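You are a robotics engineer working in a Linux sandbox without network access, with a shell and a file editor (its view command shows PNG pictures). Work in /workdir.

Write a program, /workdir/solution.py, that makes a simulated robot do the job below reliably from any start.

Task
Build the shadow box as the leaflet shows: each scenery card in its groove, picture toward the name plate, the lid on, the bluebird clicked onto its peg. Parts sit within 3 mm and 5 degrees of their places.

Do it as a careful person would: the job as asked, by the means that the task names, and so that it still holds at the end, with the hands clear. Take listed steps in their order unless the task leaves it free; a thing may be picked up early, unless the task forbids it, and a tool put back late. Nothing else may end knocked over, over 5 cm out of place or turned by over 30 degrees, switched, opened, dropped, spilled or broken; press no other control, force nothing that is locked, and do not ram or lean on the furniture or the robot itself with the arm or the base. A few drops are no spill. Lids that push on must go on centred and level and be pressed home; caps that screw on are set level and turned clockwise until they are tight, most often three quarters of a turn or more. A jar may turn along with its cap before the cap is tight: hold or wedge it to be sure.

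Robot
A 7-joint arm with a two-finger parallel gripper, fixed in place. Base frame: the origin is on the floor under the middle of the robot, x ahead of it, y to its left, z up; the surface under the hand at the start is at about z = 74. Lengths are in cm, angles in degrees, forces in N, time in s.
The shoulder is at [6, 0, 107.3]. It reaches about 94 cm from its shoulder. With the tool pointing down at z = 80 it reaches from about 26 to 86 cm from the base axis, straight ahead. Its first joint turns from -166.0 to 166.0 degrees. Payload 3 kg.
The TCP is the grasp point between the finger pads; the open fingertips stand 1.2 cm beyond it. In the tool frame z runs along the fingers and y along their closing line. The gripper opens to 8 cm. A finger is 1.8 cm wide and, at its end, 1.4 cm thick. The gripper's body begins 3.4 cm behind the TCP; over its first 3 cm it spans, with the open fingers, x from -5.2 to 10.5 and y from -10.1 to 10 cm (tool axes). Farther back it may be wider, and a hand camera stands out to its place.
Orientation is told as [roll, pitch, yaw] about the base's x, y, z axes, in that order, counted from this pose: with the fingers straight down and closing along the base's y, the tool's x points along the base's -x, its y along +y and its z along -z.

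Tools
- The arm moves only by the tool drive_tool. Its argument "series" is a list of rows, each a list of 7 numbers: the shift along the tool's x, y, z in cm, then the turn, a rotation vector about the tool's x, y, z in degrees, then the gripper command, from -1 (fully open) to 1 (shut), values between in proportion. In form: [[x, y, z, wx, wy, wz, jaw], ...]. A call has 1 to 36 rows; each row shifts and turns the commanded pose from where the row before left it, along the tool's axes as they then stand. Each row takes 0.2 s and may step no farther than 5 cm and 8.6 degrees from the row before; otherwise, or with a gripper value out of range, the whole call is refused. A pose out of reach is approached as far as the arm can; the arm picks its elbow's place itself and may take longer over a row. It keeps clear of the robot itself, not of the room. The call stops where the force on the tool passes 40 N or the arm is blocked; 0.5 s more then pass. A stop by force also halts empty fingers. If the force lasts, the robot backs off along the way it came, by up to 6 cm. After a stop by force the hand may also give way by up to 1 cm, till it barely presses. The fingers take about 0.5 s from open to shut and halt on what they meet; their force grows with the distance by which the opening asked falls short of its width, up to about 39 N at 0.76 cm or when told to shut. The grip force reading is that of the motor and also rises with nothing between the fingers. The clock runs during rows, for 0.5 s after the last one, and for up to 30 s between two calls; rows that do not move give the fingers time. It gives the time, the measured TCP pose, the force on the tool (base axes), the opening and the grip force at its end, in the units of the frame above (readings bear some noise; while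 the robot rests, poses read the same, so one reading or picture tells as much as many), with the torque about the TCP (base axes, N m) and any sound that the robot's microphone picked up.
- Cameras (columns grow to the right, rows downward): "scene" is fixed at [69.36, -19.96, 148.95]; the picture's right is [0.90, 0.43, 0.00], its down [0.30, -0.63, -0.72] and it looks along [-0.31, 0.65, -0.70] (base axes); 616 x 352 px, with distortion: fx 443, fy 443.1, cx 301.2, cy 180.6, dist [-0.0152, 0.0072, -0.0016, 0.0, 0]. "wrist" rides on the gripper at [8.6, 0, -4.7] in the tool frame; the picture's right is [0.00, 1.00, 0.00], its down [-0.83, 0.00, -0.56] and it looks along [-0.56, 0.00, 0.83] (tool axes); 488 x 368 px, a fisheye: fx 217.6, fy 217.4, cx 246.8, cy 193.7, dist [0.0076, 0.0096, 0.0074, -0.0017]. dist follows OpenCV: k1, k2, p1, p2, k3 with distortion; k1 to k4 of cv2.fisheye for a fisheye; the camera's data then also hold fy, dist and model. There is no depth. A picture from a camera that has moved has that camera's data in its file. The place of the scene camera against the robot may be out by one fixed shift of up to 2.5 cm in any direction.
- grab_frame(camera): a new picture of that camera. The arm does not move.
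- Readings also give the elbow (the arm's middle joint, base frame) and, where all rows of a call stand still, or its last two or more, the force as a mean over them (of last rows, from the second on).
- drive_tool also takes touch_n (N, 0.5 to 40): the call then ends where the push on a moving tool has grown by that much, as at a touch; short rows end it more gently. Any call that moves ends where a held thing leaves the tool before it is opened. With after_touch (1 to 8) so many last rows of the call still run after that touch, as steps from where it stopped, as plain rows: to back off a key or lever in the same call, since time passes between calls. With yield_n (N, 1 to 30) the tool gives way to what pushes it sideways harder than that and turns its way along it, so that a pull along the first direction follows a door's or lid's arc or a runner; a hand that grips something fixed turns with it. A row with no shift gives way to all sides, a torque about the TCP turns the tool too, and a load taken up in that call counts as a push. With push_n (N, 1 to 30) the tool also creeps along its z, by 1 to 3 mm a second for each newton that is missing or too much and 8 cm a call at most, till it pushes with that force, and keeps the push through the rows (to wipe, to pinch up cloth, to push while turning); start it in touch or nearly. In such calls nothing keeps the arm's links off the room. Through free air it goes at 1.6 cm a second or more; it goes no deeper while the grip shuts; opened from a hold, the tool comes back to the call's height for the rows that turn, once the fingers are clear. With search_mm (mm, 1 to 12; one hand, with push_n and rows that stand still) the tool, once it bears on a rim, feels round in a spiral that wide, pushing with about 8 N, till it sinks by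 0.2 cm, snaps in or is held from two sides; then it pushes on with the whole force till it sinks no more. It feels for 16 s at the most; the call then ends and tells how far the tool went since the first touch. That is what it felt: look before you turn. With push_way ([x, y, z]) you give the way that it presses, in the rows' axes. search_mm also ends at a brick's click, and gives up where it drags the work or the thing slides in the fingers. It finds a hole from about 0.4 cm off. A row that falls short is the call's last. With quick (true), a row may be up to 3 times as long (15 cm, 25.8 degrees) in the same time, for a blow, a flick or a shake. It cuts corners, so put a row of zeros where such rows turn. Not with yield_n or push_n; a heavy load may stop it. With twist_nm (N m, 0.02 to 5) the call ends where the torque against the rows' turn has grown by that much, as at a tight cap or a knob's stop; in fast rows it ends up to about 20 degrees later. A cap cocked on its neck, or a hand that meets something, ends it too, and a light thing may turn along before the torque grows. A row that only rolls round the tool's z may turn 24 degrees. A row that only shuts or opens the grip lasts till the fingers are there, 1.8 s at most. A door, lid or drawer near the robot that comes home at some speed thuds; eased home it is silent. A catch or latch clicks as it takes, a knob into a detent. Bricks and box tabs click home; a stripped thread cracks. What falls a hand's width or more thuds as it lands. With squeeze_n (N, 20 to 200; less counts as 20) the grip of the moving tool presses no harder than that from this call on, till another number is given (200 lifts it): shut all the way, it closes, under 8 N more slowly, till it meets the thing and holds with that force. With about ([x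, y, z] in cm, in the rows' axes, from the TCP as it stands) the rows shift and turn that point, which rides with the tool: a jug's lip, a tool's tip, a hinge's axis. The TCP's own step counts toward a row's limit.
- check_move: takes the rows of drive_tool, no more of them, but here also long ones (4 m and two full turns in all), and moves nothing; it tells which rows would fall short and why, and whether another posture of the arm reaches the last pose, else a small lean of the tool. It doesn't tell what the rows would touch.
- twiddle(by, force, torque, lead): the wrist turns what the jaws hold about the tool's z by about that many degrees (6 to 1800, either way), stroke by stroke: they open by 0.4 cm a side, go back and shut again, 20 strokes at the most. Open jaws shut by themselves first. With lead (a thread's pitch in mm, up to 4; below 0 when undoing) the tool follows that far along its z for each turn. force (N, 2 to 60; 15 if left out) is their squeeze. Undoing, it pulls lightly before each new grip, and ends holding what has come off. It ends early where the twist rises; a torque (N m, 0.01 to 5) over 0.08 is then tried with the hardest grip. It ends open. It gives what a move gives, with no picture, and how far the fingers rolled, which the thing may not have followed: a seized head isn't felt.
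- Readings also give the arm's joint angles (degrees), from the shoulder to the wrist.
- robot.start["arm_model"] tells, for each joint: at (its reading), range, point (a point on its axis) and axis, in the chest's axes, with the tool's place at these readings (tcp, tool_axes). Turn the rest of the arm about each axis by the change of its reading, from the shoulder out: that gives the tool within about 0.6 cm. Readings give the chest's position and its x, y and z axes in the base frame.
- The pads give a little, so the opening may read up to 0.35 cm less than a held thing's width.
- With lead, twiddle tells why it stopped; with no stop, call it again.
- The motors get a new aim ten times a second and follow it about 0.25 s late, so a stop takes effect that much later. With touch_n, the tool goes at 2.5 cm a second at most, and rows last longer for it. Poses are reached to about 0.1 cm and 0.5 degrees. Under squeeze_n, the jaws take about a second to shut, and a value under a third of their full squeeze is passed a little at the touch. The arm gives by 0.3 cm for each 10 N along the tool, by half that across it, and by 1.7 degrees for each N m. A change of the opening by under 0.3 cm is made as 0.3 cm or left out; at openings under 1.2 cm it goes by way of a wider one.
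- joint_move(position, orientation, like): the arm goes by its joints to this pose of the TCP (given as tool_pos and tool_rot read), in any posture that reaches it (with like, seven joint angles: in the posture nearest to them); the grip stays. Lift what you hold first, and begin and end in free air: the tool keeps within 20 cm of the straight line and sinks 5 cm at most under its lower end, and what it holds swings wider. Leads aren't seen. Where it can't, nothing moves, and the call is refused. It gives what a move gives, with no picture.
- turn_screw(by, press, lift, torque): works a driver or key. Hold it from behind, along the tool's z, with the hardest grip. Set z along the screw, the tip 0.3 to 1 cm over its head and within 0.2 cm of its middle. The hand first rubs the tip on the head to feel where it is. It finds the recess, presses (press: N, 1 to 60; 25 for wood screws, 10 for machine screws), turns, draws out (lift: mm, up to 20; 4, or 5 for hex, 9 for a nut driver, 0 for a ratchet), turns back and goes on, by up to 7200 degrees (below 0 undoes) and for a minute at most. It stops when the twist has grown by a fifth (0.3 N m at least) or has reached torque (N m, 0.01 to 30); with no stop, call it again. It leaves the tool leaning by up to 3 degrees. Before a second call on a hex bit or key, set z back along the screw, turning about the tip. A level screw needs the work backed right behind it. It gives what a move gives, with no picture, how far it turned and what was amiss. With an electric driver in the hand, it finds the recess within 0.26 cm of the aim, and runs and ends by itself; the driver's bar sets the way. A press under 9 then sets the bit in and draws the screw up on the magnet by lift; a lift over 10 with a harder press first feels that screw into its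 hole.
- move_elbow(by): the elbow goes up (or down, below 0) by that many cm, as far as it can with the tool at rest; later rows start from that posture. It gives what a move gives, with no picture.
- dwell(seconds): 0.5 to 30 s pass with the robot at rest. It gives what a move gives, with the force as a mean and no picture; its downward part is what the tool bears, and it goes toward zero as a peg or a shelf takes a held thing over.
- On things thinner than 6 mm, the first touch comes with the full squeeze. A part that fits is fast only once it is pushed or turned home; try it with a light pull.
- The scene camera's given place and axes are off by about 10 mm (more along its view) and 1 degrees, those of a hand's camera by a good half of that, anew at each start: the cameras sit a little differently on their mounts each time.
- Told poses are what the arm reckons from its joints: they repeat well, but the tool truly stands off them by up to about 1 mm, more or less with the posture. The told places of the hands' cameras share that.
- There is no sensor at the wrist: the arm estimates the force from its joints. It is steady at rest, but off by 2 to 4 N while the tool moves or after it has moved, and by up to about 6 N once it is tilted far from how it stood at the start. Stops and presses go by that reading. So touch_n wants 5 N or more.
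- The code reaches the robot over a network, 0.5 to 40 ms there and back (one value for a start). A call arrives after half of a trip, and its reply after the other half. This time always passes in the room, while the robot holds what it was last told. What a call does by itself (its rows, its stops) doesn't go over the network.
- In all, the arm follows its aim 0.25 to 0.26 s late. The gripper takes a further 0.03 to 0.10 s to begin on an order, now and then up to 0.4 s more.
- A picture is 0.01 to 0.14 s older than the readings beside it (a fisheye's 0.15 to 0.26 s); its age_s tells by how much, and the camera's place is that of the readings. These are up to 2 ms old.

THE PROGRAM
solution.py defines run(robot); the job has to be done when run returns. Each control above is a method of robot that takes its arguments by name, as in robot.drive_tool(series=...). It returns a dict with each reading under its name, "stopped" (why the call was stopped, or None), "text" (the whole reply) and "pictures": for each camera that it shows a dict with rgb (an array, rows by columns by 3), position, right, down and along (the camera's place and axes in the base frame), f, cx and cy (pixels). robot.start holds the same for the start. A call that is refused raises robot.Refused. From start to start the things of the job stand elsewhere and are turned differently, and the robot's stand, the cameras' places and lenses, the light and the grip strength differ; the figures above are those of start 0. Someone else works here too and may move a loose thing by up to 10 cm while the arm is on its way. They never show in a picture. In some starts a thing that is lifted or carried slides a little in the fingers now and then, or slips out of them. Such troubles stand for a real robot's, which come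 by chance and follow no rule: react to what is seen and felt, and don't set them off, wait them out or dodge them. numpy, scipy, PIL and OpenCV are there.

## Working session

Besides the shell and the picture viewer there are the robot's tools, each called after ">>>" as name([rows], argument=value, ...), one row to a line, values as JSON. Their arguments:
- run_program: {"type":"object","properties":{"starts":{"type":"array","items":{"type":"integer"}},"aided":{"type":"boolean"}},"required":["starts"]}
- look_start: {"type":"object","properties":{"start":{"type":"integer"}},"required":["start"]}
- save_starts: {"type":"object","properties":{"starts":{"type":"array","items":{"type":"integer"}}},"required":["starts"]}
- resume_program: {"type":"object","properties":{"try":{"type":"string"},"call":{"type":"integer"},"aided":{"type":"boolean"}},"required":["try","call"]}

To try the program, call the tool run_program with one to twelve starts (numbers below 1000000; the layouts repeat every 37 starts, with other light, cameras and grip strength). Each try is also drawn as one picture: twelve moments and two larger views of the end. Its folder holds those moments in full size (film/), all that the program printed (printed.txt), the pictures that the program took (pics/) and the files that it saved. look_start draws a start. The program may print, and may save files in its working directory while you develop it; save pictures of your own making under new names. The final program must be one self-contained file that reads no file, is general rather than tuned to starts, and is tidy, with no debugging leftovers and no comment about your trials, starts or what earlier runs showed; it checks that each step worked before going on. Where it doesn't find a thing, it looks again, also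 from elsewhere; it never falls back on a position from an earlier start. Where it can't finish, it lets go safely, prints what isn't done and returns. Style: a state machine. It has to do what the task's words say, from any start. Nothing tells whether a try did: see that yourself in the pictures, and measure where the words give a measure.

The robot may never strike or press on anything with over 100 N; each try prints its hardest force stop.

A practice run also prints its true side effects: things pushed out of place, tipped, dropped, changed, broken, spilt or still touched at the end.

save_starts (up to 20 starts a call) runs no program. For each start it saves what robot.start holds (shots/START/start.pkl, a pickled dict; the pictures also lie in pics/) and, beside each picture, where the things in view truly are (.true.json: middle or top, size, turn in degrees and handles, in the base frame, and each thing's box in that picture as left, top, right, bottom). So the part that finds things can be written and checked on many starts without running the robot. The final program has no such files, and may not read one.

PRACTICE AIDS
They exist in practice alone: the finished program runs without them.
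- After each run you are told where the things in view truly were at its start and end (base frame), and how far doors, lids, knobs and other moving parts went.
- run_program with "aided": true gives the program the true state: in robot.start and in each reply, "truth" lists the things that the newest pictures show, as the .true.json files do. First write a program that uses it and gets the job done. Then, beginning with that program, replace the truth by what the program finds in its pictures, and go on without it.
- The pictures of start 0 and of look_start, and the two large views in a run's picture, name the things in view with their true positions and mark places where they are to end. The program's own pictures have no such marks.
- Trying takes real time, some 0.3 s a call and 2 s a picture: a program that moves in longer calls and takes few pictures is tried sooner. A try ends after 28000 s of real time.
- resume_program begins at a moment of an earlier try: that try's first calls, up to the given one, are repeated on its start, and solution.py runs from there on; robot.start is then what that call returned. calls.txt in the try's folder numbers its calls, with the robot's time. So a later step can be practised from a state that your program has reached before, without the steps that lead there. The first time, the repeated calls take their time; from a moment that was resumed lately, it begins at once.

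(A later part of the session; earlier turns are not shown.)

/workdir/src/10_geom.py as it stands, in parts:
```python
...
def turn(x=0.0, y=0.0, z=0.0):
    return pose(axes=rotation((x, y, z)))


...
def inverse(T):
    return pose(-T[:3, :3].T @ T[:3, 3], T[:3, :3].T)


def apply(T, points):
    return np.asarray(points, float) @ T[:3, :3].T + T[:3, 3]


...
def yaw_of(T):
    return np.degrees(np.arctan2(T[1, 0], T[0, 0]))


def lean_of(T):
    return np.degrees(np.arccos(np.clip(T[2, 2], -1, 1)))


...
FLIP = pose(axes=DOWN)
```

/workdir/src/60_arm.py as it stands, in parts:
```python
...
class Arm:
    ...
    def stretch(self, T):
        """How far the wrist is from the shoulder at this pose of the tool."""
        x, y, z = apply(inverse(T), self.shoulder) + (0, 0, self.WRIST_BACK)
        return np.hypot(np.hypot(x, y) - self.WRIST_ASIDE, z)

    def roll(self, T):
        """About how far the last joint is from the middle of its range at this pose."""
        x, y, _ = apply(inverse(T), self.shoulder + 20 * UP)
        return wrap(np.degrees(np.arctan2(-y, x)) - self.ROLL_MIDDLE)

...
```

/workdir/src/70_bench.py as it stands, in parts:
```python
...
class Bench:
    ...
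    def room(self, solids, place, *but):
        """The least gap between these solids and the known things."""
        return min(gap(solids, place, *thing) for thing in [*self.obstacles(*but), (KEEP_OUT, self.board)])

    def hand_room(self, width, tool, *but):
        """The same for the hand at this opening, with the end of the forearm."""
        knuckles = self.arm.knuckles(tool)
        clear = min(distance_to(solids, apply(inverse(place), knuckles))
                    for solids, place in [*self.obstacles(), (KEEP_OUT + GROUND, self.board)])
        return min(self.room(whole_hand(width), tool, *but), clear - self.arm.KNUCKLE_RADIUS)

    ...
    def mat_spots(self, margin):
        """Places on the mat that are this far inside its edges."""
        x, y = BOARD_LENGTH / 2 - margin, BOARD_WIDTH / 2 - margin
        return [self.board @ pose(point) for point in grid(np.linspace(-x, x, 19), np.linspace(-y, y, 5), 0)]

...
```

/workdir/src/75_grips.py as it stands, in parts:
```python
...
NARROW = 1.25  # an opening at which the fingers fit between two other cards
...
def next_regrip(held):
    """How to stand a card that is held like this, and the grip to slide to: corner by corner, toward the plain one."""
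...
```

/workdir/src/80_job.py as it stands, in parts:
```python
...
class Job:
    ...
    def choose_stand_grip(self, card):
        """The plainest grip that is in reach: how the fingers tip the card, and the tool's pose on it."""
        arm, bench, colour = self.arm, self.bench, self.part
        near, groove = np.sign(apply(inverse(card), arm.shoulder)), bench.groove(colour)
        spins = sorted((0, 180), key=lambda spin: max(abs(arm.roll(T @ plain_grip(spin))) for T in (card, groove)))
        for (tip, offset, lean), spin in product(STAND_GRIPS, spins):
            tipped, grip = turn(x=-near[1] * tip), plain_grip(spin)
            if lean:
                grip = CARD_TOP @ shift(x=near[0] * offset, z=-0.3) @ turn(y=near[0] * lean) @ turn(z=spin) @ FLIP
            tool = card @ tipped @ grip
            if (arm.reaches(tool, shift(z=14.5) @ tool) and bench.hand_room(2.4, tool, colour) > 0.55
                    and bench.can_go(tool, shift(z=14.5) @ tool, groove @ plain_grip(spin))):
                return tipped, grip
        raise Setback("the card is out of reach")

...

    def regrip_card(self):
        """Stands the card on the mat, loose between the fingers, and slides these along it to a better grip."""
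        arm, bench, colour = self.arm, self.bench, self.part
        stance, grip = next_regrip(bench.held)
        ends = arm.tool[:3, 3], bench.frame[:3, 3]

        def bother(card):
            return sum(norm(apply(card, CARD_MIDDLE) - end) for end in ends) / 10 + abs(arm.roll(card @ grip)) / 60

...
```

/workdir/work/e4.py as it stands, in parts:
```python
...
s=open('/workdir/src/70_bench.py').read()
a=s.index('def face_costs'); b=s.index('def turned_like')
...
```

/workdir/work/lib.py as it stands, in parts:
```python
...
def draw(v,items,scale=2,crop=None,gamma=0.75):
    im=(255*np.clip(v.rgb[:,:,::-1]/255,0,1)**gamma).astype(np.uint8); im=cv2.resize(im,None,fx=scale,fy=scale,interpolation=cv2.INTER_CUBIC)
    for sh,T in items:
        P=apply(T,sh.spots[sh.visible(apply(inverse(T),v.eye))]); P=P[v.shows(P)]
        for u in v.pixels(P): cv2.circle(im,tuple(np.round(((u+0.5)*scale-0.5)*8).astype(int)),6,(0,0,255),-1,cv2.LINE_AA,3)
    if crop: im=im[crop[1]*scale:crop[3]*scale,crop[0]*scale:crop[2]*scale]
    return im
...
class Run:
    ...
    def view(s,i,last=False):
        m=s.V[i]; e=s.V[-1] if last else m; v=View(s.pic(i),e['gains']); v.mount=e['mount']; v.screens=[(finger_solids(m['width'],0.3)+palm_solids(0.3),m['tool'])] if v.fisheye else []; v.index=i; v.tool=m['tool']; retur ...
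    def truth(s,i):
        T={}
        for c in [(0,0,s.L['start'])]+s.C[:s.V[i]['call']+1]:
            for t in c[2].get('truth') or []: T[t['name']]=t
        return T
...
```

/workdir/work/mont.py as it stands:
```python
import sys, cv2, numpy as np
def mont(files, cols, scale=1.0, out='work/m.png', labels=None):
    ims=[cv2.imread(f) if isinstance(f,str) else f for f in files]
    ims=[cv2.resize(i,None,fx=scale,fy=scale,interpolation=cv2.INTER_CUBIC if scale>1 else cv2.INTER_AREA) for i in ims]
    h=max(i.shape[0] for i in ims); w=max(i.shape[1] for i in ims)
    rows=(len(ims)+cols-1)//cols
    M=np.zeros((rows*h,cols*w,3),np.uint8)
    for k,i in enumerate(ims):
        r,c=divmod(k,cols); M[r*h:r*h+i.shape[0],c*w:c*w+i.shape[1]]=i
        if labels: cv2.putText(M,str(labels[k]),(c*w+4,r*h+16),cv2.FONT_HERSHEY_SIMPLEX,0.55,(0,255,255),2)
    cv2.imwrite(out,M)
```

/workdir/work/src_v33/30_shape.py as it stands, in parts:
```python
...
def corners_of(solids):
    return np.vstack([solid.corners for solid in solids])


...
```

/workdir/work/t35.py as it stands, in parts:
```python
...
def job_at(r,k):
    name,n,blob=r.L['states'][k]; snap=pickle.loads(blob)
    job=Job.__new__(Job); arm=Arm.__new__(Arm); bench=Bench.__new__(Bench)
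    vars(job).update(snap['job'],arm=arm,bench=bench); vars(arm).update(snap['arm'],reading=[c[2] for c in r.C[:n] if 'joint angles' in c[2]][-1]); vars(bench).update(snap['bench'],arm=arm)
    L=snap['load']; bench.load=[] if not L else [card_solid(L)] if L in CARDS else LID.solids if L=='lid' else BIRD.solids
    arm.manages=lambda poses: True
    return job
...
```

```bash
cd /workdir; grep "feel<slot_card\|feel<give" runs/037_start22/trace.txt | tail -34 | sed -e "s/stopped in row \([0-9]*\): the force on the tool changed.*/TOUCH@\1/" | cut -c1-130; cd work; cat > t70.py <<'E'
from lib import *
r=Run('037_start22')
ims=[]
for i in (59,60,64,65):
    v=r.view(i); ims.append(draw(v,[],1))
    T=r.truth(i); print(i,{k[:6]:(t['centre'],t.get('yaw'),t.get('tilt')) for k,t in T.items() if k[:3] in('red','yel') or 'frame' in k})
mont(ims,2,1.3,'/workdir/work/a.png',['59','60','64','65'])
E
python3 t70.py
```

```text
#201 325s feel<slot_card 19r {'touch_n': 10} p[45.64, 40.38, 85.87] r[0.1, -0.3, 134.3] F[0.2, 0.9, 0.3] w0.19 q7 -95.8  
#220 351s feel<slot_card 11r {'touch_n': 10} p[44.29, 38.36, 95.57] r[0.3, -7.9, 134.3] F[0.5, -0.1, -0.7] w0.19 q7 -100.9  
#221 353s feel<slot_card 10r {'touch_n': 10} p[43.74, 38.88, 94.51] r[0.5, 0.0, 134.4] F[1.1, 0.3, -0.8] w0.19 q7 -91.1  
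#222 356s feel<slot_card 19r {'touch_n': 10} p[43.62, 39.04, 91.53] r[0.6, -0.2, 134.0] F[0.6, -0.3, -0.4] w0.19 q7 -92.5 TOUCH@9
#223 357s feel<slot_card 12r {'touch_n': 10} p[43.6, 39.02, 91.4] r[0.6, -0.1, 134.1] F[0.5, -1.0, -1.4] w0.19 q7 -92.4 TOUCH@2
#238 381s feel<slot_card 11r {'touch_n': 10} p[44.18, 38.38, 95.71] r[0.4, -7.8, 134.3] F[0.9, 0.5, -1.4] w0.19 q7 -100.4  
#239 384s feel<slot_card 10r {'touch_n': 10} p[43.7, 38.88, 94.43] r[0.2, 0.2, 134.4] F[-0.2, -1.0, -1.3] w0.19 q7 -90.7  
#240 386s feel<slot_card 19r {'touch_n': 10} p[43.54, 38.97, 91.66] r[0.2, 0.1, 134.1] F[2.3, -1.8, -1.9] w0.19 q7 -92.1 TOUCH@9
#241 387s feel<slot_card 12r {'touch_n': 10} p[43.53, 38.98, 91.6] r[0.2, 0.2, 134.1] F[-0.2, -2.0, 0.7] w0.19 q7 -92.0 TOUCH@3
#256 413s feel<slot_card 11r {'touch_n': 10} p[44.18, 38.34, 95.64] r[0.3, -7.5, 133.8] F[-0.2, -0.7, -1.2] w0.19 q7 -99.8  
#257 416s feel<slot_card 10r {'touch_n': 10} p[43.61, 38.85, 94.45] r[0.7, 0.2, 134.2] F[0.1, -0.1, -1.3] w0.19 q7 -90.6  
#258 418s feel<slot_card 19r {'touch_n': 10} p[43.55, 39.03, 91.82] r[0.8, 0.3, 133.9] F[0.1, -1.4, -1.0] w0.19 q7 -92.0 TOUCH@8
#259 419s feel<slot_card 13r {'touch_n': 10} p[43.53, 39.03, 91.74] r[0.8, 0.2, 133.9] F[-0.1, -1.0, -1.5] w0.19 q7 -92.0 TOUCH@3
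#274 450s feel<slot_card 11r {'touch_n': 10} p[44.1, 38.31, 95.67] r[0.5, -7.2, 134.4] F[1.0, -0.1, -1.3] w0.19 q7 -100.2  
#275 453s feel<slot_card 10r {'touch_n': 10} p[43.57, 38.88, 94.4] r[0.4, 0.8, 134.1] F[0.5, -0.7, -1.2] w0.19 q7 -90.0  
#276 455s feel<slot_card 19r {'touch_n': 10} p[43.36, 38.89, 91.48] r[0.2, 0.5, 133.9] F[1.5, -1.7, -0.6] w0.19 q7 -90.9 TOUCH@10
#277 456s feel<slot_card 12r {'touch_n': 10} p[43.42, 38.94, 91.27] r[0.5, 0.5, 133.8] F[-0.7, -1.9, 1.2] w0.19 q7 -91.0 TOUCH@3
#292 481s feel<slot_card 11r {'touch_n': 10} p[44.03, 38.32, 95.74] r[0.4, -6.7, 133.9] F[0.4, -0.6, -0.9] w0.19 q7 -99.0  
#293 484s feel<slot_card 10r {'touch_n': 10} p[43.49, 38.81, 94.41] r[0.3, 1.2, 134.2] F[-0.6, -0.5, -1.1] w0.19 q7 -89.5  
#294 486s feel<slot_card 19r {'touch_n': 10} p[43.3, 38.94, 92.0] r[0.3, 1.1, 133.9] F[-0.2, -1.2, -3.6] w0.19 q7 -89.9 TOUCH@8
#295 487s feel<slot_card 13r {'touch_n': 10} p[43.33, 38.98, 92.02] r[0.2, 1.1, 133.8] F[-0.2, -1.4, -0.3] w0.19 q7 -89.7 TOUCH@3
#310 515s feel<slot_card 11r {'touch_n': 10} p[43.96, 38.13, 95.83] r[0.3, -6.9, 134.3] F[0.5, 0.0, -0.5] w0.19 q7 -98.9  
#311 518s feel<slot_card 10r {'touch_n': 10} p[43.33, 38.87, 94.87] r[0.3, 1.7, 134.1] F[-2.9, 1.7, 6.6] w0.19 q7 -87.8  
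#312 520s feel<slot_card 19r {'touch_n': 10} p[43.34, 38.76, 92.23] r[0.5, 0.9, 134.1] F[1.0, -0.3, -3.5] w0.19 q7 -90.2 TOUCH@7
#313 521s feel<slot_card 13r {'touch_n': 10} p[43.38, 38.8, 92.21] r[0.4, 1.1, 134.3] F[0.3, -0.6, -0.5] w0.19 q7 -90.1 TOUCH@3
#328 545s feel<slot_card 11r {'touch_n': 10} p[43.81, 38.13, 95.77] r[0.2, -5.5, 134.1] F[0.6, -0.3, -0.6] w0.19 q7 -97.0  
#329 548s feel<slot_card 10r {'touch_n': 10} p[43.22, 38.8, 94.83] r[0.1, 2.6, 134.1] F[-3.9, 2.7, 4.6] w0.19 q7 -87.2  
#330 550s feel<slot_card 19r {'touch_n': 10} p[43.17, 38.7, 92.62] r[0.3, 2.0, 134.0] F[0.6, -0.1, -5.1] w0.19 q7 -88.3 TOUCH@7
#331 551s feel<slot_card 14r {'touch_n': 10} p[43.21, 38.7, 92.51] r[0.1, 2.0, 134.2] F[0.5, -1.5, -0.8] w0.19 q7 -88.6 TOUCH@3
#346 577s feel<slot_card 11r {'touch_n': 10} p[43.81, 38.01, 95.74] r[0.4, -5.7, 133.9] F[-0.6, 0.6, -0.6] w0.19 q7 -97.0  
#347 580s feel<slot_card 11r {'touch_n': 10} p[43.22, 38.67, 94.8] r[0.0, 2.6, 134.5] F[-2.5, 2.5, 5.2] w0.19 q7 -87.7  
#348 581s feel<slot_card 19r {'touch_n': 10} p[43.29, 38.52, 93.2] r[0.3, 1.9, 134.7] F[-1.2, -1.6, -2.1] w0.19 q7 -89.3 TOUCH@6
#349 582s feel<slot_card 15r {'touch_n': 10} p[43.24, 38.57, 93.19] r[0.2, 2.3, 134.4] F[-2.2, 0.1, -1.2] w0.19 q7 -88.5 TOUCH@3
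#352 590s feel<give_up 11r {'touch_n': 8.0} p[37.52, 58.4, 84.25] r[0.0, -0.2, 134.1] F[-0.1, -0.3, -2.0] w0.19 q7 -77.4  
59 {'shadow': ([48.4, 43.1, 80.7], -46.0, 0), 'yellow': ([45.6, 40.4, 81.5], -46.0, 0), 'red sc': ([41.1, 41.3, 95.1], -46.0, 3)}
60 {'shadow': ([48.4, 43.1, 80.7], -46.0, 0), 'yellow': ([45.6, 40.4, 81.5], -46.0, 0), 'red sc': ([44.2, 38.5, 94.2], -46.0, 4)}
64 {'shadow': ([48.3, 43.1, 80.7], -46.0, 0), 'yellow': ([45.5, 40.4, 81.5], -46.0, 0), 'red sc': ([40.8, 41.8, 95.1], -46.0, 3)}
65 {'shadow': ([48.3, 43.1, 80.7], -46.0, 0), 'yellow': ([45.5, 40.4, 81.5], -46.0, 0), 'red sc': ([44.1, 38.5, 94.2], -46.0, 5)}
```

View /workdir/work/a.png

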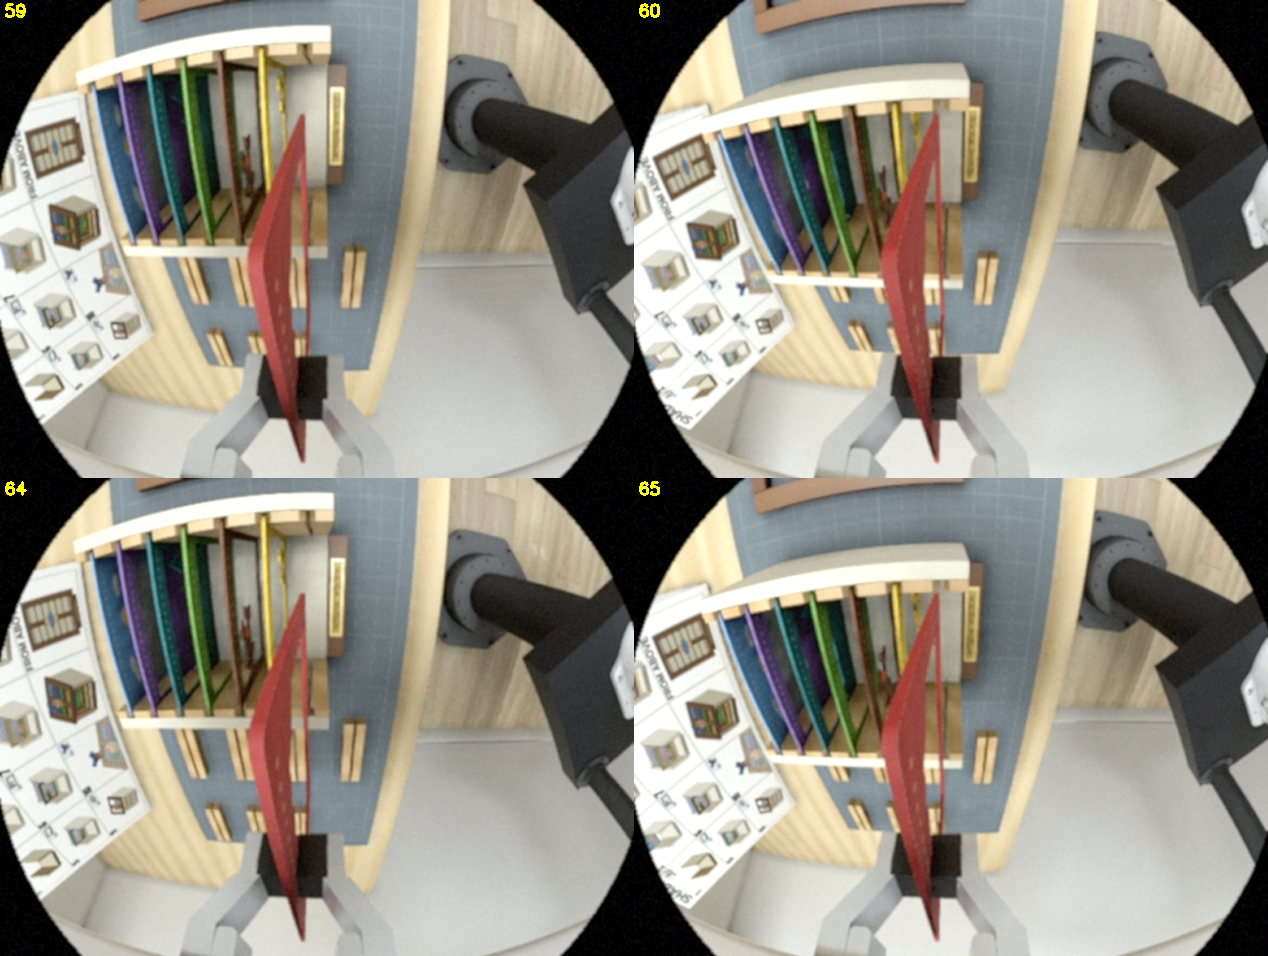

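```bash
cd /workdir; grep -n "^==\|SETBACK" runs/037_start31/trace.txt | awk '{printf "%s | ", $0} END {print ""}' | sed -e 's/[0-9]*:== //g' -e 's/[0-9]*:!! SETBACK/!!/g' -e 's/; the commanded pose is now the measured one//g' | cut -c1-2000; grep "check_move" runs/037_start31/trace.txt | sed -n 1,8p | cut -c1-260; cd work; cat > t71.py <<'E'
from t35 import *
r=Run('037_start31'); k=[s[0] for s in r.L['states']].index('regrip_card'); job=job_at(r,k); arm,bench=job.arm,job.bench; B=inverse(bench.board)
print('frame',(B@bench.frame)[:2,3].round(1),yaw_of(B@bench.frame),'lid',(B@bench.lid)[:2,3].round(1),yaw_of(B@bench.lid),'bird',(B@bench.bird)[:2,3].round(1),'shoulder',apply(B,arm.shoulder).round(1))
stance,grip=next_regrip(bench.held); print(lean_of(bench.held@FLIP),inverse(bench.held)[:3,3])
rows=[]
for spot in bench.mat_spots(4):
  for yaw in range(0,360,30):
    card=spot@turn(z=yaw)@stance; tools=card@inverse(bench.held),card@grip
    if not np.all(np.abs(apply(B@card,corners_of(bench.load))[:,:2])<(41,14.5)): continue
    st=max(arm.stretch(T) for T in tools); ro=max(abs(arm.roll(T)) for T in tools); rm=bench.room(bench.load,card)
    if rm<0.8 or st>71 or ro>165: continue
    rows.append((*(B@spot)[:2,3],yaw,st,ro,rm,min(bench.hand_room(NARROW,T) for T in tools)))
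for x in sorted(rows,key=lambda x:-x[-1])[:16]: print(np.round(x,1))
E
python3 t71.py
```

```text
[0] survey blue @0 | [1] pick_card blue @22 | [2] slot_card blue @32 | [3] regrip_card blue @32 | !! regrip_card blue there is no room to stand the card | [4] recover blue @32 | [5] slot_card blue @41 | [6] regrip_card blue @41 | !! regrip_card blue there is no room to stand the card | [7] recover blue @41 | [8] slot_card blue @50 | [9] regrip_card blue @50 | !! regrip_card blue there is no room to stand the card | [10] recover blue @50 | [11] slot_card blue @59 | [12] regrip_card blue @59 | !! regrip_card blue there is no room to stand the card | [13] recover blue @59 | !! recover blue stopped in row 4: the held thing left the tool | [14] recover blue @63 | [15] find_card blue @72 | [16] lift_card blue @90 | [17] drag_card blue @90 | [18] postpone_card blue @90 | [19] pick_card purple @90 | [20] slot_card purple @100 | [21] check_card purple @109 | [22] pick_card teal @111 | [23] slot_card teal @121 | [24] check_card teal @130 | [25] pick_card green @132 | [26] slot_card green @142 | [27] check_card green @151 | [28] pick_card brown @153 | [29] slot_card brown @163 | [30] check_card brown @173 | [31] pick_card yellow @175 | [32] slot_card yellow @185 | [33] check_card yellow @194 | [34] pick_card red @196 | [35] slot_card red @206 | !! slot_card red stopped in row 13: the held thing left the tool | [36] recover red @207 | [37] find_card red @216 | [38] lift_card red @225 | [39] pinch_card red @225 | !! pinch_card red the fingers did not get hold | [40] recover red @231 | [41] find_card red @240 | [42] lift_card red @249 | [43] pinch_card red @249 | !! pinch_card red the fingers did not get hold | [44] recover red @255 | [45] find_card red @264 | [46] lift_card red @273 | [47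] pinch_card red @273 | !! pinch_card red the fingers did not get hold | [48] recover red @279 | [49] find_card red @288 | [50] lift_card red @297 | [51] pinch_card red @297 | !! pinch_card red the fingers did not get hold | [52] recover red @303 | [53] find_card red @312 | [54] lift_card red @3
#23 check_move manages<can_go<choose_stand_grip every row is in reach
#73 check_move manages<can_go<views_of every row is in reach
#76 check_move manages<can_go<views_of every row is in reach
#79 check_move manages<can_go<views_of every row is in reach
#82 check_move manages<can_go<views_of every row is in reach
#85 check_move manages<can_go<views_of every row is in reach
#88 check_move manages<can_go<views_of every row is in reach
#91 check_move manages<can_go<choose_stand_grip every row is in reach
frame [ 2.7 -4.9] -89.20814155963203 lid [28.1 -5.3] 1.0696873300291576 bird [ 41.  -10.7] shoulder [ -0.5 -64.7  32.4]
19.999999999999975 [4.46 0.   9.68]
[21.1  5.8  0.  69.2 74.   1.7  4.7]
[ 38.    0.  270.   66.5  14.3   1.5   4.7]
[ 33.8   5.8 180.   69.6 124.3   1.6   4.1]
[ 21.1  11.5 180.   70.5 133.9   7.4   2. ]
[16.9  5.8  0.  67.5 71.5  1.8  2. ]
[-33.8 -11.5   0.   54.1  31.8   2.3   1.5]
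[ 16.9   0.   90.   69.9 150.    2.8   1. ]
[ 16.9   0.  270.   58.3  30.    2.8   1. ]
[ 16.9   5.8 270.   63.8  31.2   2.8   1. ]
[ -4.2  11.5 180.   69.  151.3   1.3   1. ]
[ 8.4 11.5  0.  70.2 64.6  7.4  1. ]
[  0.   11.5 180.   68.3 148.6   5.5   0.9]
[ 29.6   5.8 180.   67.9 127.4   1.6   0.8]
[ 16.9  -5.7 270.   52.7  28.6   2.8   0.7]
[ 4.2 11.5  0.  69.2 61.9  7.4  0.6]
[ 21.1   5.8 210.   65.  102.6   0.9   0.5]
```

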